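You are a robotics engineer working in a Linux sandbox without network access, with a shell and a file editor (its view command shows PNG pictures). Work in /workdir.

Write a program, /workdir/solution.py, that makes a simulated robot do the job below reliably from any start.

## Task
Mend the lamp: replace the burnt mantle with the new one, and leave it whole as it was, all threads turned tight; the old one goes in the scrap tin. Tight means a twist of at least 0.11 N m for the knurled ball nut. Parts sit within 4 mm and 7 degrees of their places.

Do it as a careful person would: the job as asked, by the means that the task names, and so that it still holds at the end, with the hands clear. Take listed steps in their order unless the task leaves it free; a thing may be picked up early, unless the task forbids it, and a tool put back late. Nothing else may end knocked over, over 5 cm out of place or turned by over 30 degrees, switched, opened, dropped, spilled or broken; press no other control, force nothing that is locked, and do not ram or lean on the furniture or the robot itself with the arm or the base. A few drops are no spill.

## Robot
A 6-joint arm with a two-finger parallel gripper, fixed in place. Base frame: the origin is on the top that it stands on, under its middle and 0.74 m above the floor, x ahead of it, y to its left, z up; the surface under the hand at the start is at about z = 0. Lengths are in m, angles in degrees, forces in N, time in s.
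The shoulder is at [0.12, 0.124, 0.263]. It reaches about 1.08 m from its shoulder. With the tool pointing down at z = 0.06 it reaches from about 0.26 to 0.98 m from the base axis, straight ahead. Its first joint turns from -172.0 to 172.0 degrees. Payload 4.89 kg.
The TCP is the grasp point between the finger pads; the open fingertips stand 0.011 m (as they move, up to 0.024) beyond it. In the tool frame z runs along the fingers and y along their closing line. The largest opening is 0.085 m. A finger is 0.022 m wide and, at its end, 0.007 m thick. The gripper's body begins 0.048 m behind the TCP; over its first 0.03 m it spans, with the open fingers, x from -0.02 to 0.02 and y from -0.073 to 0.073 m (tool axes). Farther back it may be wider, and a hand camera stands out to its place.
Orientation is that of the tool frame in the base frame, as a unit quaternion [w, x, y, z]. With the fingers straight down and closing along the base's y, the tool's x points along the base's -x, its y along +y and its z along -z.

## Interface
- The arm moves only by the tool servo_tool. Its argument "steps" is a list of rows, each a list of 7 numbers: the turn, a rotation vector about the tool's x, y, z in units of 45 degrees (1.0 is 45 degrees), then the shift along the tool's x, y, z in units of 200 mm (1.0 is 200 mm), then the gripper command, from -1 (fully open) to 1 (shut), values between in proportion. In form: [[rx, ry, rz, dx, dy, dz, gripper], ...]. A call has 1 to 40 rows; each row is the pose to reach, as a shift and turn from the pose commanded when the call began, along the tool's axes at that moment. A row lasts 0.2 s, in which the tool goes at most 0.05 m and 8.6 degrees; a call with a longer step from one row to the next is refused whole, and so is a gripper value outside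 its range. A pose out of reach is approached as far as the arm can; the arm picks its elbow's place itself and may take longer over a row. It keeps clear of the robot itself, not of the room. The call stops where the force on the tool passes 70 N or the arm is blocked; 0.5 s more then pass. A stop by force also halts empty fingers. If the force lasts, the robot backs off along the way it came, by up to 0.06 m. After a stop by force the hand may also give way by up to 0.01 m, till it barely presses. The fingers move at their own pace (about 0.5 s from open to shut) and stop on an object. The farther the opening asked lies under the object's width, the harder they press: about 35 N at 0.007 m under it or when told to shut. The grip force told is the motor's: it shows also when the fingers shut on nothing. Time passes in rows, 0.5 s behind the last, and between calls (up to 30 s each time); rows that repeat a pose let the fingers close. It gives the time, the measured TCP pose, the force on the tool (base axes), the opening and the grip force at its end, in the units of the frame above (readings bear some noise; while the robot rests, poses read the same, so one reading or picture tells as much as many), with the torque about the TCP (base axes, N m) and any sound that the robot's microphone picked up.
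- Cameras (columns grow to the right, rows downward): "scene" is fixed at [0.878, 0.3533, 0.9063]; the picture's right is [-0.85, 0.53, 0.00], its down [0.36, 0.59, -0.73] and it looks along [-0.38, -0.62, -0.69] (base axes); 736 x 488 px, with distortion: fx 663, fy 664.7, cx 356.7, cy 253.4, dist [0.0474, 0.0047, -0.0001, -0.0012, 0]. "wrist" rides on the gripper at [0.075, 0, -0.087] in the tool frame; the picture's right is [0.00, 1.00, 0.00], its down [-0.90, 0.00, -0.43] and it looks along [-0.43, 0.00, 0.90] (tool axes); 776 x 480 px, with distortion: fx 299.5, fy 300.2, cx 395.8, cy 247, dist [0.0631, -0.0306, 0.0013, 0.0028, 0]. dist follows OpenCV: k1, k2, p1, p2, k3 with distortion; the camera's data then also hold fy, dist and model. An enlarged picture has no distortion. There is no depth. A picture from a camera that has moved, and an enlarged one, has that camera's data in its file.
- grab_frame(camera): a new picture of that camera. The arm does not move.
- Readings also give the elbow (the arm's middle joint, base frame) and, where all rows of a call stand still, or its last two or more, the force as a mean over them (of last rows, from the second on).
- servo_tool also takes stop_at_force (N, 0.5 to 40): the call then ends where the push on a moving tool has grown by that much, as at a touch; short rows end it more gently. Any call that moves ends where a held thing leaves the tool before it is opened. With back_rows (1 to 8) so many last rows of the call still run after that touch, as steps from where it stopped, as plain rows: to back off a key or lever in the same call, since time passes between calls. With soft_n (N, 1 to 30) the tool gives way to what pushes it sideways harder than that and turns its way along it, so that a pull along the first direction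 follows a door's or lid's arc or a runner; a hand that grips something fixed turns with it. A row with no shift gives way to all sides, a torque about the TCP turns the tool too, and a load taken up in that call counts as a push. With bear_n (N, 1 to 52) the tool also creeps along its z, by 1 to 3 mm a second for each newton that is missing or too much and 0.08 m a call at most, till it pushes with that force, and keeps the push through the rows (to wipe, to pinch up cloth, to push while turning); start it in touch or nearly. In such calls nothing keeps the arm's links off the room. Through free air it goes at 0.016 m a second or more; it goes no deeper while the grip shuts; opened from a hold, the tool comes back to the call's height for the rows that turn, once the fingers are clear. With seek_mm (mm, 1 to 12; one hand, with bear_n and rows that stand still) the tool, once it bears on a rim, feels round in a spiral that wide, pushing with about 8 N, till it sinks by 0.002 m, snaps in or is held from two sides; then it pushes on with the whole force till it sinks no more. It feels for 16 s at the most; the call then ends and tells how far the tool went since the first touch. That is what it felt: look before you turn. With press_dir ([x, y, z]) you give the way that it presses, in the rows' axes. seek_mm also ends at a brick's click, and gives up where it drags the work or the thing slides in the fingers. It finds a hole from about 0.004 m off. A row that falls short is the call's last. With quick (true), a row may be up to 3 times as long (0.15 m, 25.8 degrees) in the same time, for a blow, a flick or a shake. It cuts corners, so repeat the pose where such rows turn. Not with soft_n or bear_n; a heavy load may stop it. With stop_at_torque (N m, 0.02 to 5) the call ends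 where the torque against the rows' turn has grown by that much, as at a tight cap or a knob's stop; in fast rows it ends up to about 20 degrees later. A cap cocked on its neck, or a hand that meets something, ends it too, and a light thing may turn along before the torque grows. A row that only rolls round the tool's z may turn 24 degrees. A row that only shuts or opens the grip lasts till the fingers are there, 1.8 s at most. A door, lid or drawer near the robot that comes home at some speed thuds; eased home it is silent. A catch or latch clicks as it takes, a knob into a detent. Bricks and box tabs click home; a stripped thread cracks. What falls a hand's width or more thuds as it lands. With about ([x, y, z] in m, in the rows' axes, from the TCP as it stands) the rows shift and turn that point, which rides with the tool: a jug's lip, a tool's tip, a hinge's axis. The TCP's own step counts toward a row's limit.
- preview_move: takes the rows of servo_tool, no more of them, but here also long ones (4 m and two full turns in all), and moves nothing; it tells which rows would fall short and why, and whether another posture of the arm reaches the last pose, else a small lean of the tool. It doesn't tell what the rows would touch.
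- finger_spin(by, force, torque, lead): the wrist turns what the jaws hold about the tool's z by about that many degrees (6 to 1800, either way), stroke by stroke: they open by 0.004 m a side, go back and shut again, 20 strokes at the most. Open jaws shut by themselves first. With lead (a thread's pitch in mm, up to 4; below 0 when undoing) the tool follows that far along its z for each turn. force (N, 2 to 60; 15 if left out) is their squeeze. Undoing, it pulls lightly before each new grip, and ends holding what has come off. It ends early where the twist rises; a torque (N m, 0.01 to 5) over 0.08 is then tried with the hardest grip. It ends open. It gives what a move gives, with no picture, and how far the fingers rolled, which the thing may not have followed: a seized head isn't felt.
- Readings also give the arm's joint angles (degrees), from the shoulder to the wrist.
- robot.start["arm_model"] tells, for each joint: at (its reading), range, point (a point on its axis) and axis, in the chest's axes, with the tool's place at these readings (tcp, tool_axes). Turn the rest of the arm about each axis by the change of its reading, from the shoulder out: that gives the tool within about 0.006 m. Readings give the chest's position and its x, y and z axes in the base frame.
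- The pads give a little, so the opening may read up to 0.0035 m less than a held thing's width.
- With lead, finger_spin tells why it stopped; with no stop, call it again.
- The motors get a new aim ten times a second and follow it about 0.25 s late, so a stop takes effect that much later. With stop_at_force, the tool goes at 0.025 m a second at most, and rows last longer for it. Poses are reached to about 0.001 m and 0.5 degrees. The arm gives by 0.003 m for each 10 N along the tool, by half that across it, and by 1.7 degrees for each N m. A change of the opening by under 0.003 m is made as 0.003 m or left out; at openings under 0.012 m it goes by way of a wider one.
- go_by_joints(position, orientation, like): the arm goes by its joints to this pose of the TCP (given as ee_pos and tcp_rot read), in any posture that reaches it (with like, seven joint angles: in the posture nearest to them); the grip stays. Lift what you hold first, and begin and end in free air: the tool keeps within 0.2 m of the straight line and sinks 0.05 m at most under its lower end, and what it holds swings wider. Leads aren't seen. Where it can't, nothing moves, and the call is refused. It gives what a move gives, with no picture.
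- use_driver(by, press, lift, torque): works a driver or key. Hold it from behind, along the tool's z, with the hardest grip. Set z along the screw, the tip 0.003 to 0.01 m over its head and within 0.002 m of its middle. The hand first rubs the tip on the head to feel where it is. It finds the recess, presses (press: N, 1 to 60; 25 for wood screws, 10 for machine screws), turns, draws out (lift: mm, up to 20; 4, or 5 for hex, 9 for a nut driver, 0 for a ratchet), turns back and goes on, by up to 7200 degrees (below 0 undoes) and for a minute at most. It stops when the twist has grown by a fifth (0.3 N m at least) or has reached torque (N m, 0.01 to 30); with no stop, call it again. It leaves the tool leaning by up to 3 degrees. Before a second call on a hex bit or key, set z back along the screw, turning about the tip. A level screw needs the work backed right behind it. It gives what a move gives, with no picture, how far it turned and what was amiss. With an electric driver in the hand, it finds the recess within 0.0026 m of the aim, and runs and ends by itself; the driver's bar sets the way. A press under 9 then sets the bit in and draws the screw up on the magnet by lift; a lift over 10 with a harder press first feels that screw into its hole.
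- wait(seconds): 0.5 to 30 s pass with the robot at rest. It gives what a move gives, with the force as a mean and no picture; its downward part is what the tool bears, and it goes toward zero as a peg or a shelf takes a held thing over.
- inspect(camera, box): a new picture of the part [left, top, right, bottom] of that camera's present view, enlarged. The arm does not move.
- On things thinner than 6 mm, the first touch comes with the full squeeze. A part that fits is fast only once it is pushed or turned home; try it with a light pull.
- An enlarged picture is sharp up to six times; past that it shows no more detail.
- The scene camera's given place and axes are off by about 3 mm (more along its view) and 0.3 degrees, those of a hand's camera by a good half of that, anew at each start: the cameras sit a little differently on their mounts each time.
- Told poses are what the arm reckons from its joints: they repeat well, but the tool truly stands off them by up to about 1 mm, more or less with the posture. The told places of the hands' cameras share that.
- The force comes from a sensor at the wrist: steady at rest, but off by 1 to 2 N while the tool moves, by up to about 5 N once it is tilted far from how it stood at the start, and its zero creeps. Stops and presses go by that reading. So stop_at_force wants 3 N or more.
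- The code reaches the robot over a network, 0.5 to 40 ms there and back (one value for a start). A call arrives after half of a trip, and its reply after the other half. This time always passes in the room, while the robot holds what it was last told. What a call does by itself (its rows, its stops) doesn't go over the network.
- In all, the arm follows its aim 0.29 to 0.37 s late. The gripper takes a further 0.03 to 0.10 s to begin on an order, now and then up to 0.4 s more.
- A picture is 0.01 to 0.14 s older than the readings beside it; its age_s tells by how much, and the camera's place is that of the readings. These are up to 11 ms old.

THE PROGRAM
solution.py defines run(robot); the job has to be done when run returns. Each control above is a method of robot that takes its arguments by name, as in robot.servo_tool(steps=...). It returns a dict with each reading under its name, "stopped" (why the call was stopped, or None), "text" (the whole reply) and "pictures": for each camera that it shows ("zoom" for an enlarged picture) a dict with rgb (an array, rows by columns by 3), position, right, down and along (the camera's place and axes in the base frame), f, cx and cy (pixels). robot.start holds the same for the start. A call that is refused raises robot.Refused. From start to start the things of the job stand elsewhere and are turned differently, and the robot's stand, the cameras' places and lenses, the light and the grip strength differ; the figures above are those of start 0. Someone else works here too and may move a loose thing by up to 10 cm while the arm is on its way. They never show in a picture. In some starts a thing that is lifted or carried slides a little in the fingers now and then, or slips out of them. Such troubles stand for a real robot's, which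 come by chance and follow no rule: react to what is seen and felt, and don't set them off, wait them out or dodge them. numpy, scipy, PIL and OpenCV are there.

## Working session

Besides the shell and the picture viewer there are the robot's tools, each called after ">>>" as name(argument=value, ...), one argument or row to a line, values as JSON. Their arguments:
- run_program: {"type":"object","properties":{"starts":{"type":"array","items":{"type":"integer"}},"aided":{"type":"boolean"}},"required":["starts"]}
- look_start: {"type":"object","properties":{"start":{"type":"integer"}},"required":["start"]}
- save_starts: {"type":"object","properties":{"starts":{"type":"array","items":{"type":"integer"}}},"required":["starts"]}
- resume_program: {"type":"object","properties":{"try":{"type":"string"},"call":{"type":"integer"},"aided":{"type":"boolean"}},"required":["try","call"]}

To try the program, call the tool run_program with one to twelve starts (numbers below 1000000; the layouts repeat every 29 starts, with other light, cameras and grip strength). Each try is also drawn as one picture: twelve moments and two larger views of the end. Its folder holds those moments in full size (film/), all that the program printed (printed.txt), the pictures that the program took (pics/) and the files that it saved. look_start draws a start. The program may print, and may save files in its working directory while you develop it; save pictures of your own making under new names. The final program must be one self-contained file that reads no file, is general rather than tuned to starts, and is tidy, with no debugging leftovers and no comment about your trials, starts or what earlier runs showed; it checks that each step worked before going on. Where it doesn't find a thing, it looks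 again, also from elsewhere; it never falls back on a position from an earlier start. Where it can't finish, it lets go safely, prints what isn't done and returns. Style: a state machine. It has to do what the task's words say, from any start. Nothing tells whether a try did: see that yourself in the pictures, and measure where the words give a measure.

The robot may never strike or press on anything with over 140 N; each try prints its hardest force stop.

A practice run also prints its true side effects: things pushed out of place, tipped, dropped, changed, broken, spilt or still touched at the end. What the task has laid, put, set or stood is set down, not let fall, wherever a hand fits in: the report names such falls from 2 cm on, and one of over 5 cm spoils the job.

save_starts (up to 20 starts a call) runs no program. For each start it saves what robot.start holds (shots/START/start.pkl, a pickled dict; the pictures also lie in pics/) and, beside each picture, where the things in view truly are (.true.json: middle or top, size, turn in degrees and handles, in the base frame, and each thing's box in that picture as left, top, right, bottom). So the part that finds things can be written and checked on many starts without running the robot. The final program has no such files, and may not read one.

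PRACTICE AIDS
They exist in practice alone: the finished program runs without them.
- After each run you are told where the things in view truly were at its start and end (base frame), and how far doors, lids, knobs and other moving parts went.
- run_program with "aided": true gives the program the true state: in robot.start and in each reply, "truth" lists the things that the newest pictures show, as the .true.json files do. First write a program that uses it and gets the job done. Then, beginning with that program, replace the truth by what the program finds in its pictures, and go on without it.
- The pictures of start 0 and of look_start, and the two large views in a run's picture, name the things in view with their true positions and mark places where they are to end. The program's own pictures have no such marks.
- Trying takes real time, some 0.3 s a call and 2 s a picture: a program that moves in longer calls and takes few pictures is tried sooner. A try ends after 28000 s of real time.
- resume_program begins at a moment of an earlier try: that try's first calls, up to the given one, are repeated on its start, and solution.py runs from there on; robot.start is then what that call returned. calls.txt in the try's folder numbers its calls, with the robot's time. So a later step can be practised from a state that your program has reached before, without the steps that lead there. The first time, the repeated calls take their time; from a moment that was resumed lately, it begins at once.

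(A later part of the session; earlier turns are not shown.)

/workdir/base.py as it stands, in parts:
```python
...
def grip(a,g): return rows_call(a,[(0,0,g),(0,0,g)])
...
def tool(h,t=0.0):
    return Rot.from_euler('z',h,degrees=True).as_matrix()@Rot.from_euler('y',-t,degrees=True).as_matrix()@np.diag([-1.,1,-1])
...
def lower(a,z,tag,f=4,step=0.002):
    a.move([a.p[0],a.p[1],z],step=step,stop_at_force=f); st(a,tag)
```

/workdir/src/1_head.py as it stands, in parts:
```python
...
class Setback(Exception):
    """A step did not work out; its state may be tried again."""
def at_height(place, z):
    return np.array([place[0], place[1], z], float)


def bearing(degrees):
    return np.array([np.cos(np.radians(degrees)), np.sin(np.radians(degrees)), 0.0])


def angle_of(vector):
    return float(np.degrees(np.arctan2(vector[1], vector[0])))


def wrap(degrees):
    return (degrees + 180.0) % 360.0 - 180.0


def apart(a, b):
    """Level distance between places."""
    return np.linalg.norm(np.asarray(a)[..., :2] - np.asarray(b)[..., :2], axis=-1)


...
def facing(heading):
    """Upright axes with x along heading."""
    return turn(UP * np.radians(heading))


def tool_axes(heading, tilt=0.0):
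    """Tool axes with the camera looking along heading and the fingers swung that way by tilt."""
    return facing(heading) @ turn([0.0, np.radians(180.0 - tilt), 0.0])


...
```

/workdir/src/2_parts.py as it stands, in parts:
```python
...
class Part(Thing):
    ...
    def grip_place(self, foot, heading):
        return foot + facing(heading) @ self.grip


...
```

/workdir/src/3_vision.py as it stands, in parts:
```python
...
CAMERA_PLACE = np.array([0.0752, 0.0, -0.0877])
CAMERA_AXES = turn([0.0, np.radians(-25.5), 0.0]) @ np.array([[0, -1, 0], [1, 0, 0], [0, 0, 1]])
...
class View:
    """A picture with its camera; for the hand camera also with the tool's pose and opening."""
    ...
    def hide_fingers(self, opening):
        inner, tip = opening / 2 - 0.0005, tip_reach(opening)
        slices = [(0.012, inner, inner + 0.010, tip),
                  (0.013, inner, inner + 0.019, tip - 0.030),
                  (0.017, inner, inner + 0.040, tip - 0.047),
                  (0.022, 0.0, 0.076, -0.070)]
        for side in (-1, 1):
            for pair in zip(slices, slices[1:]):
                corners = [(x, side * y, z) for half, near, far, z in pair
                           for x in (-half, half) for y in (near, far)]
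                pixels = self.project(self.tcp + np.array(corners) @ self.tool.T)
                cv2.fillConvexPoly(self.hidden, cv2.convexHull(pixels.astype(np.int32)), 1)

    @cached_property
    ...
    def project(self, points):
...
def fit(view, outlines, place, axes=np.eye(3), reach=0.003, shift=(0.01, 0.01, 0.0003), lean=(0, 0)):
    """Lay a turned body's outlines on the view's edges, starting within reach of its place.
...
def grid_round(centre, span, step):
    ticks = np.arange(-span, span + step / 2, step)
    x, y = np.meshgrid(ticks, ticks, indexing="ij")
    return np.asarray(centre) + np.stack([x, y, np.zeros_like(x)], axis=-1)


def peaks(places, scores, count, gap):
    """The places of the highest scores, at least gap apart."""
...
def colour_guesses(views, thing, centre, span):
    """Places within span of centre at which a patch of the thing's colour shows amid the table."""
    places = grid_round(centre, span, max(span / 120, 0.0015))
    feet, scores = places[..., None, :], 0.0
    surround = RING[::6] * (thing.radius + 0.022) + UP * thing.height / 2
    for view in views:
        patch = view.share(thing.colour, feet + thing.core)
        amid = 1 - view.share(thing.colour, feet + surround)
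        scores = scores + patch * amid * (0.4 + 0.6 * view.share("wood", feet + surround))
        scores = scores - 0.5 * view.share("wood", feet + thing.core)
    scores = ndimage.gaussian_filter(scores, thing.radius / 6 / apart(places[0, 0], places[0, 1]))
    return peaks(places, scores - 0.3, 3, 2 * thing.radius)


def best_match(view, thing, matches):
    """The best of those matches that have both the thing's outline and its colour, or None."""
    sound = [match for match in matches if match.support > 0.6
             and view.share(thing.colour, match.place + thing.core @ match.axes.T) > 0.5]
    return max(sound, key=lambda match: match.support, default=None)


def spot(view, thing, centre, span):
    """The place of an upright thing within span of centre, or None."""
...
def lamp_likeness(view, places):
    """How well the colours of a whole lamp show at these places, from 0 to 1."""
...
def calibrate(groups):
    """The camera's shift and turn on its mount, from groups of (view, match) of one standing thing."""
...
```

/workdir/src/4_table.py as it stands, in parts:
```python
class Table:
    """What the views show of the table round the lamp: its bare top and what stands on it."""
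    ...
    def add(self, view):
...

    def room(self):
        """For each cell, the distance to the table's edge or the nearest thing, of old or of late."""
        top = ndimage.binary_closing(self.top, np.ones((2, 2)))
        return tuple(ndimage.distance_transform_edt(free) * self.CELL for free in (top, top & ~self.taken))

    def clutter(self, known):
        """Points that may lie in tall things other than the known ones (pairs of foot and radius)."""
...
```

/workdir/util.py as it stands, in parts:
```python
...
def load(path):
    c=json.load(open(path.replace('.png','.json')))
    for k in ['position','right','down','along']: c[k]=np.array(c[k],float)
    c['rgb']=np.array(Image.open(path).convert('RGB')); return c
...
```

View /tmp/m.png

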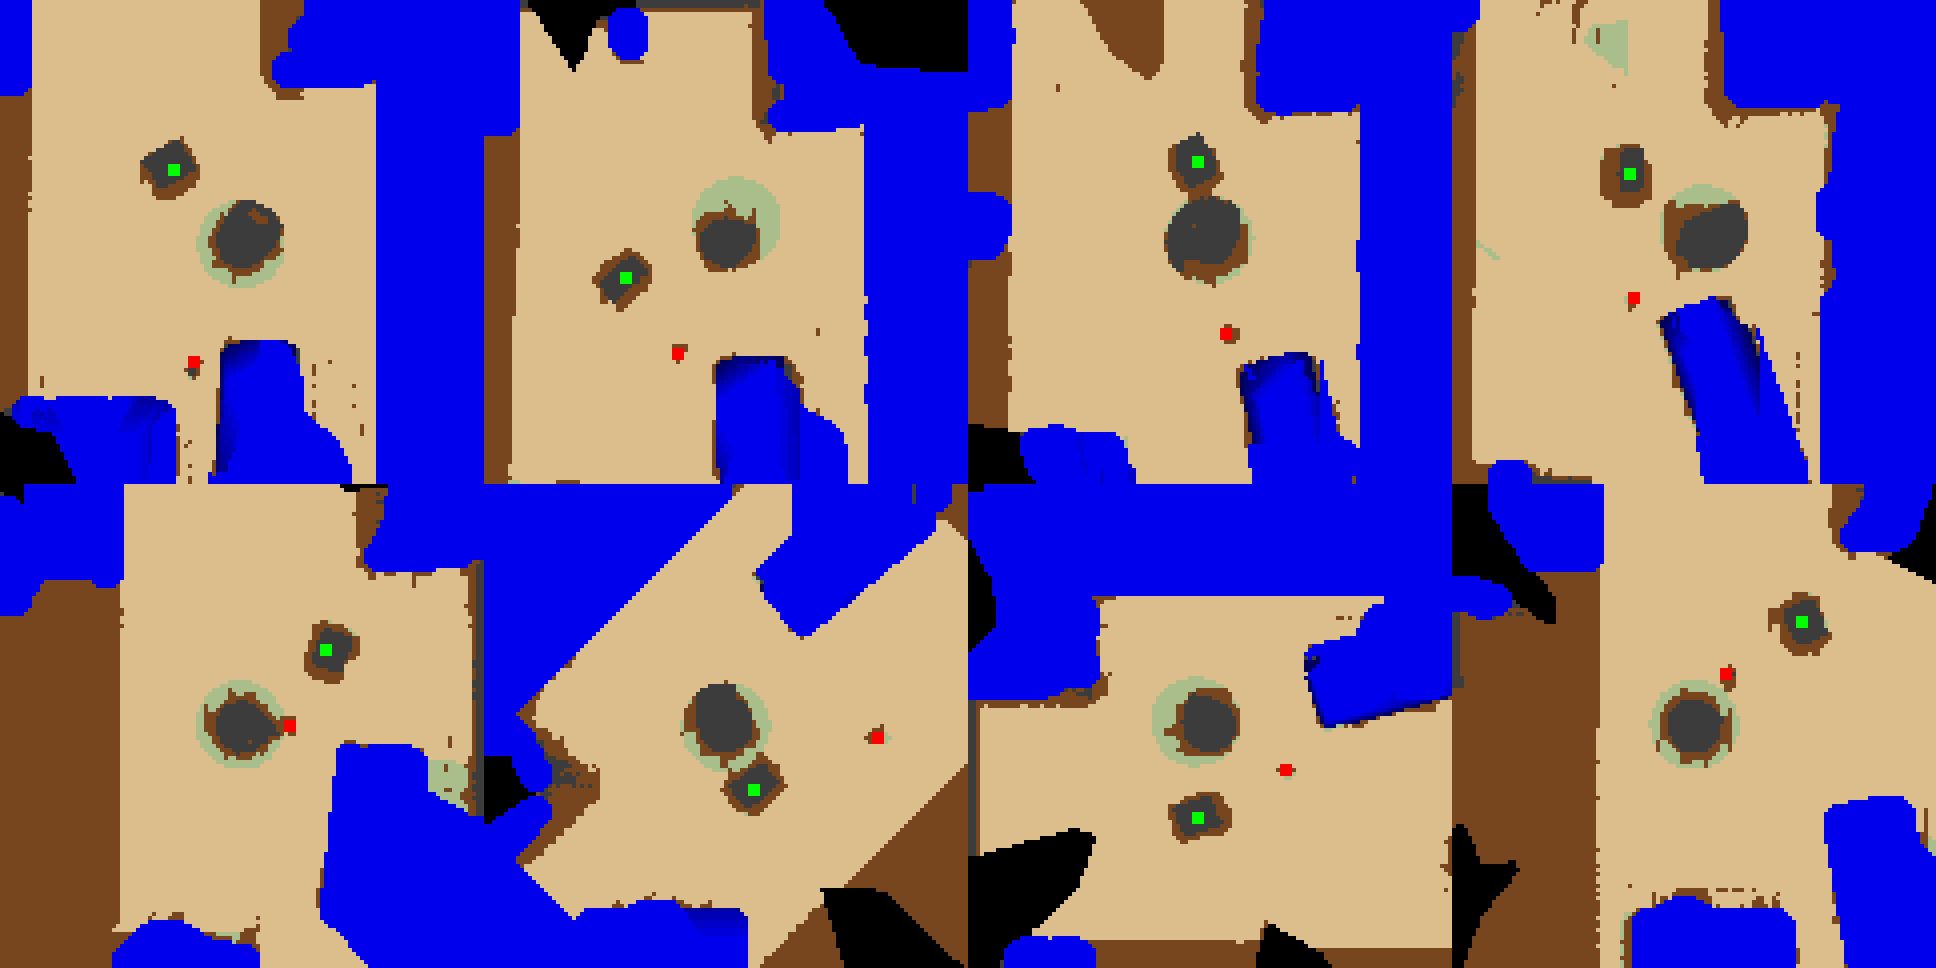

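```bash
cd /workdir && python - <<'E'
import pickle,numpy as np
A=[pickle.load(open(f'shots/{s}/start.pkl','rb')) for s in range(29)]
print(A[0].keys()); print(A[0]['arm_model'])
print(set(str(a['chest position']) for a in A), set(str([j['range'] for j in a['arm_model']['joints']]) if 'joints' in a['arm_model'] else '' for a in A))
E
grep -n "stopped" runs/008_start0/printed.txt | cut -c100-600 | head -5; head -5 runs/008_start0/calls.txt | cut -c1-300
```

```text
dict_keys(['stopped', 'text', 'time_s', 'ee_pos', 'tcp_rot', 'contact_force', 'torque', 'width', 'grip_force', 'joint angles', 'elbow', 'chest position', 'chest axes', 'pictures', 'arm_model'])
{'at': [-25.65, -13.02, 0.0, 99.8, 86.84, 90.06, -25.74], 'range': [[-170.0, 170.0], [-95.0, 112.0], [0.0, 0.0], [2.0, 164.0], [-66.0, 273.0], [-170.0, 170.0], [-175.0, 175.0]], 'point': [[0.06, 0.0, 0.0], [0.1197, 0.1244, 0.0], [0.1197, 0.1244, 0.0], [-0.0233, 0.0478, 0.4141], [0.3295, -0.1216, 0.4361], [0.3845, -0.0071, 0.4361], [0.4747, -0.0506, 0.3362]], 'axis': [[0.0, 0.0, 1.0], [0.4328, 0.9015, 0.0], [0.0, 0.0, 0.0], [0.4328, 0.9015, 0.0], [-0.4328, -0.9015, 0.0], [-0.9015, 0.4328, -0.001], [0.0005, -0.0013, -1.0]], 'slides': [False, False, False, False, False, False, False], 'tcp': [0.4748, -0.0507, 0.1942], 'tool_axes': [[-1.0, -0.0017, -0.0005], [-0.0017, 1.0, -0.0013], [0.0005, -0.0013, -1.0]]}
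{'[0.0, 0.0001, 0.263]', '[0.0, -0.0001, 0.2629]', '[0.0, -0.0, 0.263]', '[-0.0001, 0.0, 0.263]', '[0.0002, 0.0, 0.2629]', '[-0.0, -0.0, 0.263]', '[0.0002, -0.0, 0.2627]', '[0.0001, 0.0001, 0.2628]', '[-0.0002, -0.0001, 0.263]', '[-0.0, -0.0001, 0.2629]', '[-0.0002, -0.0001, 0.2631]', '[-0.0001, 0.0001, 0.2629]', '[-0.0, -0.0, 0.2631]', '[0.0002, 0.0002, 0.2631]', '[0.0001, -0.0, 0.2631]', '[-0.0001, -0.0, 0.263]', '[-0.0, 0.0, 0.2631]', '[0.0001, 0.0, 0.263]', '[-0.0001, 0.0001, 0.2631]', '[0.0001, -0.0, 0.263]', '[-0.0001, -0.0002, 0.2631]', '[0.0002, 0.0, 0.2628]', '[-0.0002, 0.0002, 0.2631]', '[0.0001, -0.0001, 0.2631]', '[0.0001, 0.0002, 0.263]', '[-0.0, 0.0, 0.263]', '[-0.0001, -0.0, 0.2631]', '[0.0, -0.0, 0.2631]'} {''}
0.0228 gf 34.8 ["stopped in row 7: the force on the tool changed by as much as was asked; the commanded pose now lies on the row's line, as far along as the tool got"]
.0241 gf 34.4 ["stopped in row 6: the force on the tool changed by as much as was asked; the commanded pose now lies on the row's line, as far along as the tool got"]
.0535 gf 34.5 ["stopped in row 7: the force on the tool changed by as much as was asked; the commanded pose now lies on the row's line, as far along as the tool got"]
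] w 0.0069 gf 34.5 ["stopped in row 6: the force on the tool changed by as much as was asked; the commanded pose now lies on the row's line, as far along as the tool got"]
 w 0.0224 gf 20.1 ['the forearm leant on something, up to 56 N', 'stops so far: 1', 'stopped in row 7: the arm was blocked (forearm on something outside); the commanded pose is now the measured one']
1 2.3 s servo_tool
2 4.8 s servo_tool
3 6.1 s servo_tool
4 10.2 s servo_tool
5 14.2 s servo_tool
```

```bash
cd /workdir && grep -n "torque" runs/008_start0/printed.txt | cut -c150-500 | head -3
cat > src/5_arm.py <<'E'
# ---------------------------------------------------------------- moving

SHOULDER = np.array([0.06, 0.0, 0.263])
UPPER_ARM, FOREARM = 0.425, 0.392
HAND_BALLS = np.array([(0, 0.015, -0.005, 0.018), (0, -0.015, -0.005, 0.018), (0, 0.04, -0.055, 0.03),
                       (0, -0.04, -0.055, 0.03), (0.08, 0, -0.102, 0.032), (0, 0, -0.11, 0.055),
                       (0, 0, -0.17, 0.045), (0, 0, -0.242, 0.06)])
OVER_ALL = 0.285    # nothing on the table stands higher
LOOK_HEIGHT = 0.31
SURVEY_HEIGHT = 0.46


class Posture:
    """The arm for tool poses at some places: balls round its links, its roll joint, its reach."""

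    def __init__(self, places, heading, tilt):
        axes, places = tool_axes(heading, tilt), np.atleast_2d(places)
        hand = places[:, None] + HAND_BALLS[:, :3] @ axes.T
        wrist = hand[:, -1]
        out, span = wrist - SHOULDER, apart(wrist, SHOULDER)
        swing = np.arctan2(out[:, 1], out[:, 0]) - np.arcsin(np.minimum(0.134 / span, 1))
        left = np.column_stack([-np.sin(swing), np.cos(swing), np.zeros_like(swing)])
        back = np.cross(left, axes[:, 2])
        back /= np.linalg.norm(back, axis=1, keepdims=True)
        knuckle = wrist + 0.1 * back
        end = knuckle - 0.127 * left
        stretch = np.linalg.norm(end - SHOULDER, axis=1, keepdims=True)
        along = (end - SHOULDER) / stretch
        run = (UPPER_ARM ** 2 - FOREARM ** 2 + stretch ** 2) / (2 * stretch)
        rise = np.sqrt(np.maximum(UPPER_ARM ** 2 - run ** 2, 0))
        elbow = SHOULDER + run * along + rise * np.cross(along, left)
        links = [knuckle, (knuckle + end) / 2] + [end + (elbow - end) * k / 6 for k in range(6)]
        self.centres = np.concatenate([hand, np.stack(links, axis=1)], axis=1)
        self.radii = np.append(HAND_BALLS[:, 3], [0.06] * 3 + [0.05] * 5)
        self.roll = np.degrees(np.arctan2(np.cross(back, axes[:, 0]) @ axes[:, 2], back @ axes[:, 0]))
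        self.sound = (span > 0.28) & (stretch[:, 0] < 0.795) & (np.abs(self.roll) < 165)


class Hold:
    """Where a part sits in the fingers, in the tool's axes."""

    def __init__(self, part, arm, foot):
        self.part, self.seen = part, False
        self.offset = arm.axes.T @ (foot - arm.place)
        self.offset[1] = -part.grip[1]
        self.axes = arm.axes.T @ facing(arm.heading)

    def outline(self, tcp, tool):
        rings = np.concatenate(self.part.outlines)
        points = np.concatenate([RING[::3] * radius + UP * z for radius, z in rings])
        return tcp + (self.offset + points @ self.axes.T) @ tool.T

    def watch(self, view):
        """Measure the hold in a view, first as it was, then as if it had slid."""
        foot, axes = view.tcp + view.tool @ self.offset, view.tool @ self.axes
        outlines = self.part.outlines
        match = fit(view, outlines, foot, axes, 0.0015, (0.001, 0.0003, 0.0003))
        if match.support < 0.75 or apart(match.place, foot) > 0.0012:
            slid = [fit(view, outlines, foot, axes, reach, (0.003, 0.0005, 0.004), (0.5, 5))
                    for reach in (0.003, 0.008)]
            match = best_match(view, self.part, slid)
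        self.seen = match is not None
        if self.seen:
            self.offset = view.tool.T @ (match.place - view.tcp)
            self.axes = view.tool.T @ match.axes
        if self.part is not GLOBE:
            view.hide(self.outline(view.tcp, view.tool), margin=6)

    @property
    def upright_tilt(self):
        """The hand's tilt at which the part stands upright."""
        return float(np.degrees(np.arctan2(-self.axes[0, 2], -self.axes[2, 2])))


class Arm:
    """The robot's controls in the base frame; the tool's turn is given as heading and tilt."""

    def __init__(self, robot):
        self.robot, self.reading = robot, robot.start
        self.opening = robot.start["width"]
        self.mount = np.zeros(6)
        self.hold = None

    @property
    def place(self):
        return np.array(self.reading["ee_pos"], float)

    @property
    def axes(self):
        return Rotation.from_quat(np.roll(self.reading["tcp_rot"], -1)).as_matrix()

    @property
    def heading(self):
        return wrap(angle_of(self.axes[:, 1]) - 90.0)

    @property
    def tilt(self):
        return float(np.degrees(np.arcsin(self.axes[:, 2] @ bearing(self.heading))))

    @property
    def roll_joint(self):
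        return self.reading["joint angles"][-1]

    @property
    def travel_height(self):
        hang = -(self.axes @ self.hold.offset)[2] if self.hold else 0.0
        return max(OVER_ALL + hang, LOOK_HEIGHT)

    def servo(self, rows, **guard):
        """Run rows of a turn and a shift in the tool's axes; tells whether the guard stopped them."""
        jaws = float(np.clip(1 - 2 * self.opening / 0.085, -1, 1))
        steps = [[*(np.array(row) / [45, 45, 45, 0.2, 0.2, 0.2]).tolist(), jaws] for row in rows]
        self.reading = self.robot.servo_tool(steps=steps, **guard)
        stop = self.reading["stopped"]
        if self.hold and not self.grips(self.hold.part):
            name, self.hold = self.hold.part.name, None
            raise Setback(f"the {name} left the fingers")
        if stop and (not guard or "blocked" in stop):
            raise Setback(f"the arm was stopped: {stop}")
        return bool(stop)

    def rest(self, rows=2):
        self.servo([np.zeros(6)] * rows)

    def move(self, place, heading=None, tilt=None, step=0.04, force=None):
        """Go straight to a pose; with force, stop at a touch and tell whether there was one."""
        start, first_heading, first_tilt = self.place, self.heading, self.tilt
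        heading = first_heading if heading is None else heading
        tilt = first_tilt if tilt is None else tilt
        swing = wrap(heading - first_heading)
        if abs(swing) > 1:
            swing += 360 * round((self.roll_joint - swing - Posture(place, heading, tilt).roll[0]) / 360)
        turning = np.hypot(swing, tilt - first_tilt)
        count = int(np.ceil(max(np.linalg.norm(place - start) / step, turning / 8, 1)))
        calls = int(np.ceil(count / (20 if turning > 160 else 39)))
        for shares in np.array_split(np.arange(1, count + 1) / count, calls):
            here, frame, rows = self.place, self.axes, []
            for share in shares:
                axes = tool_axes(first_heading + share * swing, first_tilt + share * (tilt - first_tilt))
                rows.append([*Rotation.from_matrix(frame.T @ axes).as_rotvec(degrees=True),
                             *frame.T @ (start + share * (place - start) - here)])
            if self.servo(rows + rows[-1:], **({"stop_at_force": force} if force else {})):
                return True
        if np.linalg.norm(self.place - place) > 0.006:
            raise Setback("the arm fell short of its aim")
        return False

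    def rise(self, height=None):
        height = self.travel_height if height is None else height
        if self.place[2] < height - 0.003:
            self.move(at_height(self.place, height), step=0.03)

    def go(self, place, heading, tilt=0.0):
        """Cross to a place over all that stands about, and come down on it feeling the way."""
        turning = np.hypot(wrap(heading - self.heading), tilt - self.tilt)
        if turning > 10 or apart(place, self.place) > 0.09:
            self.rise()
        level = max(place[2], min(self.place[2], self.travel_height))
        self.move(at_height(place, level), heading, tilt)
        if level > place[2] + 0.002 and self.move(place, heading, tilt, step=0.015, force=6):
            raise Setback("something is in the hand's way")
        self.move(place, heading, tilt)

    def roll(self, degrees, sink=0.0, pace=23.0, **guard):
        """Turn about the tool's axis, clockwise from above; tells whether the guard stopped it."""
        count = max(int(np.ceil(abs(degrees) / pace)), 1)
        return self.servo([np.array([0, 0, degrees, 0, 0, sink]) * k / count
                           for k in range(1, count + 1)], **guard)

    def set_jaws(self, opening):
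        if opening != self.opening:
            self.opening = opening
            self.rest()

    def grips(self, part):
        return abs(self.reading["width"] - part.width) < 0.0038 and self.reading["grip_force"] > 2

    def grasp(self, part):
        self.set_jaws(part.squeeze)
        if part.squeeze and self.reading["grip_force"] < 12:
            self.set_jaws(part.squeeze - 0.003)
        if not self.grips(part):
            self.set_jaws(part.opening)
            raise Setback(f"the jaws did not close on the {part.name}")

    def release(self, part):
        self.hold = None
        self.set_jaws(part.opening)

    def feel(self, name, count):
        """The mean of several readings of the force or the torque, at rest."""
        values = []
        for _ in range(count):
            self.rest(1)
            values.append(self.reading[name])
        return np.mean(values, axis=0)

    def aim(self, point, height, heading, tilt=0.0):
        """The TCP's place at this height from which the camera sees point clear of the fingers' load."""
        above = np.radians(15 + 230 * (self.hold.part.radius if self.hold else 0.0))
        axes = tool_axes(heading, tilt)
        ray, camera = axes @ CAMERA_AXES @ [0, -np.sin(above), np.cos(above)], axes @ CAMERA_PLACE
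        return point - camera - ray * (point[2] - height - camera[2]) / ray[2]

    def look(self, points=None):
        """A view from the hand camera: the whole of it, or enlarged on these points and the load."""
        if points is None:
            picture = self.robot.grab_frame(camera="wrist")["pictures"]["wrist"]
        else:
            if self.hold:
                points = np.concatenate([points, self.hold.outline(self.place, self.axes)])
            picture = self.robot.inspect(camera="wrist", box=self.box_round(points))["pictures"]["zoom"]
        view = View(picture, self.place, self.reading["width"], self.mount)
        if self.hold:
            self.hold.watch(view)
        return view

    def box_round(self, points):
        lens = self.robot.start["pictures"]["wrist"]
        whole = np.array(lens["rgb"].shape[1::-1])
        local = ((points - self.place) @ self.axes - CAMERA_PLACE) @ CAMERA_AXES
        pixels = local[:, :2] / local[:, 2:] * lens["f"] + [lens["cx"], lens["cy"]]
        low, high = pixels.min(axis=0) - 12, pixels.max(axis=0) + 12
        size = whole * np.clip(((high - low) / whole).max(), 0.2, 0.9)
        corner = np.clip((low + high - size) / 2, 0, whole - size)
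        return [int(value) for value in (*corner, *(corner + size))]


E
cat > src/6_job.py <<'E'
# ---------------------------------------------------------------- the job

class Site(Enum):
    TABLE = "set aside"
    TIN = "put in the scrap tin"
    LAMP = "fitted to the lamp"


class State(Enum):
    FIND_LAMP = auto()
    SURVEY = auto()
    LOCATE = auto()
    UNSCREW = auto()
    PICK = auto()
    PARK = auto()
    DISCARD = auto()
    SEAT = auto()
    SCREW = auto()
    NEXT_ORDER = auto()
    RECOVER = auto()
    GIVE_UP = auto()
    WITHDRAW = auto()
    END = auto()


ORDERS = ((NUT, Site.TABLE), (COVER, Site.TABLE), (HOOD, Site.TABLE), (GLOBE, Site.TABLE),
          (BURNT, Site.TIN), (NEW, Site.LAMP),
          (GLOBE, Site.LAMP), (HOOD, Site.LAMP), (COVER, Site.LAMP), (NUT, Site.LAMP))
STATES_PER_ORDER = 30
STROKE = 320.0
TIGHT = 0.15    # N m; leaves a margin over the twist asked for
POKES = [np.zeros(3)] + [bearing(a) * r for r in (1.0, 2.0) for a in (0, 180, 60, 240, 120, 300)]


class Job:
    """The state machine: each State is a method of the same name that returns the next State."""

    def __init__(self, robot):
        self.robot, self.arm = robot, Arm(robot)
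        self.orders = list(ORDERS)
        self.states_left = STATES_PER_ORDER
        self.views = []
        self.table = None
        self.lamp = None        # foot of the lamp's axis
        self.peg = None         # from there to the burnt mantle's peg
        self.places = {}        # feet of the things that are off the lamp
        self.turned = dict.fromkeys((COVER, HOOD, GLOBE), 0.0)
        self.foot = None        # of the present part, as last seen
        self.tight = False

    def run(self):
        state = State.FIND_LAMP
        while state is not State.END:
            self.states_left -= 1
            if self.states_left == 0:
                state = State.GIVE_UP
            try:
                state = getattr(self, state.name.lower())()
            except (Setback, self.robot.Refused) as setback:
                print(f"{state.name}, {self.part.name}: {setback}")
                state = {State.GIVE_UP: State.WITHDRAW, State.WITHDRAW: State.END}.get(state, State.RECOVER)
        for part, site in self.orders:
            print(f"Not done: the {part.name} is not {site.value}.")
        if not self.orders:
            print("The lamp is mended and the burnt mantle is in the scrap tin.")

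    @property
    def part(self):
        return (self.orders or ORDERS[-1:])[0][0]

    @property
    def goal(self):
        return self.orders[0][1]

    # -- states

    def find_lamp(self):
        """Find the lamp roughly, in the first pictures or else in a sweep over the arm's reach."""
        if not self.views:
            start = self.robot.start
            self.views = [View(start["pictures"]["scene"]),
                          View(start["pictures"]["wrist"], start["ee_pos"], start["width"])]
        else:
            azimuth = 50.0 * ((len(self.views) - 1) % 5 - 2)
            self.views.append(self.overview(bearing(azimuth) * 0.65, azimuth))
        places = grid_round(np.zeros(3), 1.0, 0.01)
        scores = sum(lamp_likeness(view, places) for view in self.views)
        if scores.max() < 0.6:
            return State.FIND_LAMP
        self.lamp = peaks(places, scores, 1, 0.1)[0]
        return State.SURVEY

    def survey(self):
        """View the lamp and the table from opposite sides; that also calibrates the camera."""
        arm = self.arm
        arm.mount, sightings = np.zeros(6), []
        first = angle_of(self.lamp) + np.copysign(90, wrap(arm.heading - angle_of(self.lamp)))
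        for heading, close in ((first, False), (first, True), (first + 180, True), (first + 180, False)):
            view = self.lamp_view(heading) if close else self.overview(self.lamp + UP * 0.15, heading)
            place = spot(view, CLOSED_LAMP, self.lamp, 0.13)
            if place is None or (sightings and apart(place, self.lamp) > 0.012):
                raise Setback("the lamp is not where it seemed to be")
            self.lamp = place
            sightings.append((view, place))
        loose = (0.01, 0.01, 0.004)
        groups = [[(view, fit(view, (rings + [0, part.seat],), place, reach=0.002, shift=loose))
                   for view, place in sightings]
                  for part in (HOOD, COVER, NUT) for rings in part.outlines[:1]]
        arm.mount = calibrate(groups)
        self.lamp = np.mean([spot(view, CLOSED_LAMP, place, 0.01) for view, place in sightings[1:3]], axis=0)
        self.views += [sightings[0][0], sightings[3][0]]
        self.table = Table(self.lamp)
        for view in self.views:
            self.table.add(view)
        for thing in (NEW, TIN):
            self.places[thing] = self.search(thing)
        self.states_left = STATES_PER_ORDER
        return State.LOCATE

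    def locate(self):
        """See where the present part is, and choose what it needs."""
        part = self.part
        looks = [self.see_on_table, self.see_on_lamp]
        for look in looks if part in self.places else looks[::-1]:
            self.foot = look(part)
            if self.foot is not None:
                break
        else:
            raise Setback("it is nowhere to be seen")
        if look == self.see_on_table:
            self.places[part], self.tight = self.foot, False
            return State.NEXT_ORDER if self.goal is Site.TABLE else State.PICK
        self.places.pop(part, None)
        seated = self.goal is Site.LAMP and abs(self.foot[2] - part.seat) < 0.0025
        if part is not NUT:
            return State.NEXT_ORDER if seated else State.PICK
        if self.goal is Site.LAMP and not self.tight:
            return State.SCREW
        return State.NEXT_ORDER if seated else State.UNSCREW

    def unscrew(self):
        """Undo the nut stroke by stroke, till it follows a light pull."""
        arm, foot, lead = self.arm, self.foot, PITCH * STROKE / 360
        self.tight = False
        for _ in range(10):
            self.take_nut(foot, STROKE / 2)
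            arm.roll(-STROKE, -lead)
            foot = foot + UP * lead
            hold = Hold(NUT, arm, foot)
            if foot[2] > NUT.entry - 2.5 * PITCH and self.comes_free():
                arm.hold = hold
                return State.PARK
        raise Setback("it does not come off")

    def pick(self):
        """Grip the part and lift it clear of what guides it."""
        arm, part, foot = self.arm, self.part, self.foot
        heading = self.stance(part, foot, arm.heading)
        arm.set_jaws(part.opening)
        arm.go(part.grip_place(foot, heading), heading, part.tilt)
        arm.grasp(part)
        arm.hold, start = Hold(part, arm, foot), arm.place
        self.note_turn(part, -heading)
        lift = 0.01 if part in self.places else part.entry - part.seat + 0.01
        if arm.move(start + UP * lift, step=0.003, force=8):
            arm.move(start, step=0.003, force=8)
            self.let_go()
            raise Setback("it sticks")
        arm.rise()
        return {Site.TABLE: State.PARK, Site.TIN: State.DISCARD, Site.LAMP: State.SEAT}[self.goal]

    def park(self):
        """Stand the held part on a free patch of the table."""
        part = self.arm.hold.part
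        foot, heading = self.parking_place(part)
        try:
            self.set_down(foot, heading)
        except Setback:
            self.table.forbid(foot)
            raise
        self.places[part] = foot
        view = self.overview(foot, heading)
        self.table.add(view)
        there = spot(view, part, foot, 0.01) is not None
        return State.NEXT_ORDER if there and self.goal is Site.TABLE else State.LOCATE

    def discard(self):
        """Stand the burnt mantle in the tin."""
        tin = self.see_on_table(TIN)
        if tin is None:
            raise Setback("the scrap tin is nowhere to be seen")
        self.places[TIN] = tin
        self.set_down(tin + UP * TIN_FLOOR, self.arm.heading)
        self.places[BURNT] = tin
        view = self.table_view(TIN, tin)
        patches = grid_round(tin + UP * 0.025, 0.03, 0.003)[..., None, :] + RING[::9] * 0.007
        return State.NEXT_ORDER if view.share("black", patches).max() > 0.9 else State.LOCATE

    def seat(self):
        """Look at the lamp and the hold, and lower the part to its seat."""
        arm, part = self.arm, self.part
        self.places.pop(part, None)
        view = self.see_lamp()
        if part is NEW:
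            self.peg = self.peg_in(view, PEG)
            if self.peg is None:
                raise Setback("the bare peg is not to be seen")
        heading, hold = self.lamp_heading(), arm.hold
        lean, aside = abs(hold.upright_tilt - part.tilt), np.linalg.norm(hold.offset[:2])
        if not (hold.seen or part is GLOBE) or lean > 12 or (part is NUT and (lean > 4 or aside > 0.0015)):
            raise Setback("it has slid too far in the fingers")
        tilt = 0.0 if part is NUT else hold.upright_tilt
        self.lower_in(self.lamp + (self.peg if part is NEW else 0), heading, tilt)
        if part is NUT:
            return State.SCREW
        self.let_go()
        return State.LOCATE

    def screw(self):
        """Run the nut down stroke by stroke and turn it tight."""
        arm, lead = self.arm, PITCH * STROKE / 360
        foot = at_height(self.lamp, (arm.place + arm.axes @ arm.hold.offset if arm.hold else self.foot)[2])
        for _ in range(9):
            hold = arm.hold
            if not hold:
                self.take_nut(foot, -STROKE / 2)
            pace = 9.0 if hold or foot[2] < NUT.seat + 2 * PITCH else 18.0
            stopped = arm.roll(STROKE, lead + (0.0005 if hold else 0.0), pace, stop_at_torque=0.07)
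            foot[2] = max(foot[2] - lead, NUT.seat)
            if hold and self.comes_free():
                raise Setback("the thread did not take")
            arm.hold = None
            if stopped and self.tighten(foot):
                self.tight = True
                arm.release(NUT)
                arm.rise()
                return State.LOCATE
        raise Setback("it does not come tight")

    def next_order(self):
        part, site = self.orders.pop(0)
        print(f"The {part.name} is {site.value}.")
        self.states_left = STATES_PER_ORDER
        return State.LOCATE if self.orders else State.WITHDRAW

    def recover(self):
        """Get the hand clear; a part that it still holds is stood on the table to be taken anew."""
        arm = self.arm
        if not arm.hold:
            arm.set_jaws(max(arm.opening, self.part.opening))
        arm.rise()
        if self.table is None or TIN not in self.places:
            return State.FIND_LAMP
        return State.PARK if arm.hold else State.LOCATE

    def give_up(self):
        if self.arm.hold:
            self.set_down(*self.parking_place(self.arm.hold.part))
        return State.WITHDRAW

    def withdraw(self):
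        arm = self.arm
        if arm.hold:
            arm.move(at_height(arm.place, 0.02), step=0.003, force=4)
            self.let_go()
        arm.set_jaws(max(arm.opening, self.part.opening))
        arm.rise(0.38)
        return State.END

    # -- looking

    def overview(self, point, heading):
        """A wide view of a point from high above, or from as near to that as the arm reaches."""
        place = self.arm.aim(point, SURVEY_HEIGHT, heading)
        place[:2] *= np.clip(apart(place, [0, 0]), 0.38, 0.76) / apart(place, [0, 0])
        roll = Posture(place, heading, 0.0).roll[0]
        self.arm.go(place, heading + roll - np.clip(roll, -160, 160))
        return self.arm.look()

    def lamp_view(self, heading):
        arm = self.arm
        tilt = arm.hold.part.tilt if arm.hold else 0.0
        level = 0.19 if HOOD not in self.places and not (arm.hold and self.part is HOOD) else 0.14
        place = arm.aim(self.lamp + UP * level, arm.travel_height, heading, tilt)
        roll = Posture(place, heading, tilt).roll[0]
        arm.go(place, heading + roll - np.clip(roll, -168, 168), tilt)
        return arm.look(np.concatenate([self.lamp + RING * 0.078 + UP * z for z in (0.1, level)]
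                                       + [self.lamp + RING * 0.015 + UP * 0.25]))

    def table_view(self, thing, foot):
        arm = self.arm
        part = self.part
        heading = self.stance(part, foot, arm.heading, thing)
        middle = foot + UP * thing.height * 0.7
        arm.go(arm.aim(middle, thing.height + (0.11 if arm.hold else 0.075), heading, part.tilt), heading, part.tilt)
        return arm.look(middle + RING * (thing.radius + 0.035))

    def sides(self, point):
        return [angle_of(point) + side for side in (90, -90, 10, 150)]

    def search(self, thing):
        """The rough place of the new mantle or the tin, with more views if those at hand don't show it."""
        for heading in self.sides(self.lamp):
            guesses = colour_guesses(self.views, thing, self.lamp, 0.55)
            for guess in guesses:
                if apart(guess, self.lamp) > 0.07 and self.table.is_amid(guess, thing.radius + 0.04):
                    return guess
            self.views.append(self.overview(self.lamp + bearing(heading) * 0.22, heading + 180))
            self.table.add(self.views[-1])
        raise Setback(f"the {thing.name} is nowhere to be seen")

    def see_on_table(self, thing):
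        """The foot of a thing that stands on the table, from close by; None if it is not found."""
        guess = at_height(self.places.get(thing, self.arm.place), 0.0)
        if thing in self.places:
            foot = spot(self.table_view(thing, guess), thing, guess, 0.03)
            if foot is not None:
                return foot
        for heading in self.sides(guess):
            view = self.overview(guess, heading)
            self.table.add(view)
            rough = spot(view, thing, guess, 0.2)
            if rough is not None and apart(rough, self.lamp) > 0.06:
                foot = spot(self.table_view(thing, rough), thing, rough, 0.03)
                if foot is not None:
                    return foot
        return None

    def see_lamp(self):
        """A close view of the lamp, which is looked for if it has been moved."""
        for heading in [None] + self.sides(self.lamp):
            if heading is not None and not self.note_lamp(self.overview(self.lamp + UP * 0.15, heading), 0.15):
                continue
            view = self.lamp_view(self.lamp_heading())
            if self.note_lamp(view, 0.025):
                return view
        raise Setback("the lamp is nowhere to be seen")

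    def note_lamp(self, view, span):
        for lamp in (CLOSED_LAMP, OPEN_LAMP):
            place = spot(view, lamp, self.lamp, span)
            if place is not None:
                tip = fit(view, ROD_TIP, place, reach=0.001)
                if tip.support > 0.8 and (NUT in self.places or self.arm.hold):
                    self.lamp = at_height(tip.place, 0.0)
                elif apart(place, self.lamp) > 0.0015:
                    self.lamp = place
                return True
        return False

    def peg_in(self, view, thing, z=0.0):
        """The way from the lamp's axis to the peg that is bare or bears this thing, or None."""
        feet = self.lamp + RING * PEG_OUT + UP * z
        shares = ndimage.uniform_filter1d(view.share(thing.colour, feet[:, None] + thing.core), 7, mode="wrap")
        match = best_match(view, thing, [fit(view, thing.outlines, feet[np.argmax(shares)], reach=0.002)])
        return match and at_height(match.place - self.lamp, 0.0)

    def see_on_lamp(self, part):
        """The foot of a part that is on the lamp, seated or not; None if it is not there."""
        view = self.see_lamp()
        if part is BURNT:
            self.peg = self.peg_in(view, BURNT, BURNT.seat)
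            return None if self.peg is None else self.lamp + self.peg + UP * BURNT.seat
        centre = self.lamp + (self.peg if part is NEW else 0)
        across = 0.0004 if part in (NUT, NEW) else 0.003
        matches = [fit(view, part.outlines, at_height(centre, z), reach=0.002, shift=(across, across, 0.003))
                   for z in np.linspace(part.seat, part.entry, 4)]
        match = best_match(view, part, matches)
        return match and match.place

    # -- planning

    def obstacles(self, without):
        things = {**self.places, CLOSED_LAMP: self.lamp}
        points = [self.table.clutter([(foot, thing.radius) for thing, foot in things.items()])]
        for thing, foot in things.items():
            if thing not in without:
                points += [foot + RING[::3] * thing.radius + UP * z
                           for z in np.arange(min(thing.height, 0.2), 0, -0.03)]
                points.append([foot + UP * thing.height])
        return cKDTree(np.concatenate(points))

    @staticmethod
    def arm_room(part, feet, heading, obstacles):
        """The room left round the arm while it grips the part at these feet; -1 if it can't."""
        places = np.atleast_2d(part.grip_place(feet, heading))
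        low = Posture(places, heading, part.tilt)
        high = Posture(places * [1, 1, 0] + UP * (OVER_ALL + part.grip[2]), heading, part.tilt)
        gaps = obstacles.query(low.centres, distance_upper_bound=0.14)[0] - low.radii
        return np.where(low.sound & high.sound, np.minimum(gaps.min(axis=1), 0.07), -1.0)

    def stance(self, part, foot, wanted, site=None):
        """The heading, near the wanted one, that leaves the arm most room at this foot."""
        on_lamp = apart(foot, self.lamp) < 0.04
        turns, cost = np.arange(-180, 180, 15), 0.00005
        if on_lamp and part in (BURNT, NEW):
            wanted, turns, cost = angle_of(self.lamp - foot), np.arange(-30, 31, 5), 0.0005
        obstacles = self.obstacles((part, site, CLOSED_LAMP if on_lamp else None))
        scores = [self.arm_room(part, foot, wanted + by, obstacles)[0] - cost * abs(by) for by in turns]
        if max(scores) < -0.05:
            raise Setback("the arm has no room to get at it")
        return wanted + turns[np.argmax(scores)]

    def lamp_heading(self):
        """The hand's heading at the lamp: a held part is to go back the way round that it was."""
        arm, part = self.arm, self.part
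        if not arm.hold:
            return arm.heading
        if part is NUT:
            return self.wound_heading(-STROKE / 2)
        foot = self.lamp + (self.peg if part is NEW else 0) + UP * part.seat
        return self.stance(part, foot, -self.turned.get(part, 0.0))

    def wound_heading(self, roll):
        return Posture(self.lamp + UP * 0.26, 0.0, 0.0).roll[0] - roll

    def parking_place(self, part):
        """A foot and heading near the lamp with free table round the part and room for the arm."""
        feet = self.table.cells[::2, ::2].reshape(-1, 3)
        ever, of_late = (room[::2, ::2].ravel() - part.radius for room in self.table.room())
        others = {**self.places, CLOSED_LAMP: self.lamp}
        gap = np.min([apart(feet, foot) - thing.radius - part.radius
                      for thing, foot in others.items() if thing is not part], axis=0)
        merit = (np.minimum(gap, 0.1) + np.minimum(ever, 0.08) + np.minimum(of_late, 0.03)
                 - 0.25 * apart(feet, self.lamp) - 0.3 * np.maximum(apart(feet, [0, 0]) - 0.75, 0))
        merit[(ever < 0.025) | (gap < 0.035)] = -np.inf
        chosen = np.argsort(-merit)[:300]
        obstacles, turns = self.obstacles((part,)), np.arange(-180, 180, 30)
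        scores = np.array([merit[chosen] - 0.0001 * abs(by)
                           + 2 * self.arm_room(part, feet[chosen], self.arm.heading + by, obstacles)
                           for by in turns])
        k, n = np.unravel_index(np.argmax(scores), scores.shape)
        if scores[k, n] < -1:
            raise Setback("there is no free place on the table")
        return feet[chosen[n]], self.arm.heading + turns[k]

    # -- handling

    def note_turn(self, part, degrees):
        if part in self.turned:
            self.turned[part] += degrees

    def let_go(self):
        arm, part = self.arm, self.arm.hold.part
        self.note_turn(part, arm.heading)
        arm.release(part)
        arm.rise(arm.place[2] + 0.07 if arm.place[2] < 0.12 else None)

    def set_down(self, foot, heading):
        """Lower the held part till it stands, and let go of it."""
        arm = self.arm
        tilt = arm.hold.upright_tilt
        place = foot - tool_axes(heading, tilt) @ arm.hold.offset
        arm.go(place + UP * 0.02, heading, tilt)
        if not arm.move(place - UP * 0.007, step=0.002, force=3):
            raise Setback("nothing bears it there")
        self.let_go()

    def lower_in(self, centre, heading, tilt):
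        """Lower the held part over its rod or peg or into its tray, feeling round for the way."""
        arm, part = self.arm, self.arm.hold.part
        seated = at_height(centre, part.seat) - tool_axes(heading, tilt) @ arm.hold.offset
        depth = part.entry - part.seat
        arm.go(seated + UP * (depth + 0.01), heading, tilt)
        for poke in POKES:
            place = seated + facing(heading) @ poke * (0.003 if part is GLOBE else 0.0015)
            arm.move(place + UP * (depth + 0.005), heading, tilt)
            free = arm.feel("contact_force", 2)
            for _ in range(4):
                touched = arm.move(place - UP * 0.004, step=0.001 if part is NUT else 0.0015, force=4)
                gap = arm.place[2] - seated[2]
                if not touched:
                    raise Setback("nothing bears it on the lamp")
                if gap < 0.002 or (part is NUT and gap < depth + 0.002):
                    return
                if gap > depth - 0.0005:
                    break
                push = (arm.feel("contact_force", 2) - free) * [1, 1, 0]
                place = place + push / max(np.linalg.norm(push), 1.0) * 0.0005
                arm.move(at_height(place, arm.place[2] + 0.0005))
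            if gap < 0.4 * depth:
                return
            arm.move(at_height(place, seated[2] + depth + 0.005), step=0.005)
        raise Setback("it does not go down to its seat")

    def take_nut(self, foot, roll):
        """Grip the nut on the lamp anew, with the roll joint wound to this angle."""
        arm, heading = self.arm, self.wound_heading(roll)
        arm.set_jaws(NUT.opening)
        place = NUT.grip_place(foot, heading)
        if apart(arm.place, place) < 0.005:
            arm.roll(roll - arm.roll_joint)
            arm.move(place, heading, 0.0)
        else:
            arm.go(place, heading)
        arm.grasp(NUT)

    def comes_free(self):
        return not self.arm.move(self.arm.place + UP * 0.005, step=0.0006, force=3)

    def tighten(self, foot):
        """Turn the nut on by small steps while bearing down on it; tells whether it came tight."""
        arm = self.arm
        self.take_nut(foot, 0.0)
        zero = arm.feel("torque", 5)[2]
        arm.roll(0.0, 0.0015)
        for _ in range(16):
            arm.roll(2.5)
            if arm.feel("torque", 2)[2] - zero > TIGHT and arm.feel("torque", 4)[2] - zero > TIGHT:
                return True
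        return False


def run(robot):
    Job(robot).run()
E
python - <<'E'
s=open('/workdir/src/3_vision.py').read()
s=s.replace('''                pixels = self.project(self.tcp + np.array(corners) @ self.tool.T)
                cv2.fillConvexPoly(self.hidden, cv2.convexHull(pixels.astype(np.int32)), 1)
''','''                self.hide(self.tcp + np.array(corners) @ self.tool.T)

    def hide(self, points, margin=1):
        hull = cv2.convexHull(self.project(points).astype(np.int32))
        cv2.fillConvexPoly(self.hidden, hull, 1)
        cv2.polylines(self.hidden, [hull], True, 1, 2 * margin)
''')
s=s.replace("(0.4 + 0.6 * view.share","(0.5 + 0.5 * view.share")
open('/workdir/src/3_vision.py','w').write(s)
s=open('/workdir/src/4_table.py').read()
s=s.replace('''    def room(self):''','''    def forbid(self, place):
        self.top &= apart(self.cells, place) > 0.03

    def is_amid(self, place, radius):
        """Whether the table's top shows round this place."""
        ring = np.abs(apart(self.cells, place) - radius) < self.CELL
        return ring.any() and self.top[ring].mean() > 0.4

    def room(self):''')
open('/workdir/src/4_table.py','w').write(s)
E
cat src/[0-9]_*.py > /tmp/sol.py; python -m pyflakes /tmp/sol.py; wc /tmp/sol.py
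```

```text
 so far: 81 N', 'stops so far: 2', 'stopped in row 7: the torque grew by the amount asked; the commanded pose is now the measured one']
 1222  6654 55643 /tmp/sol.py
python3.13: No module named pyflakes
```

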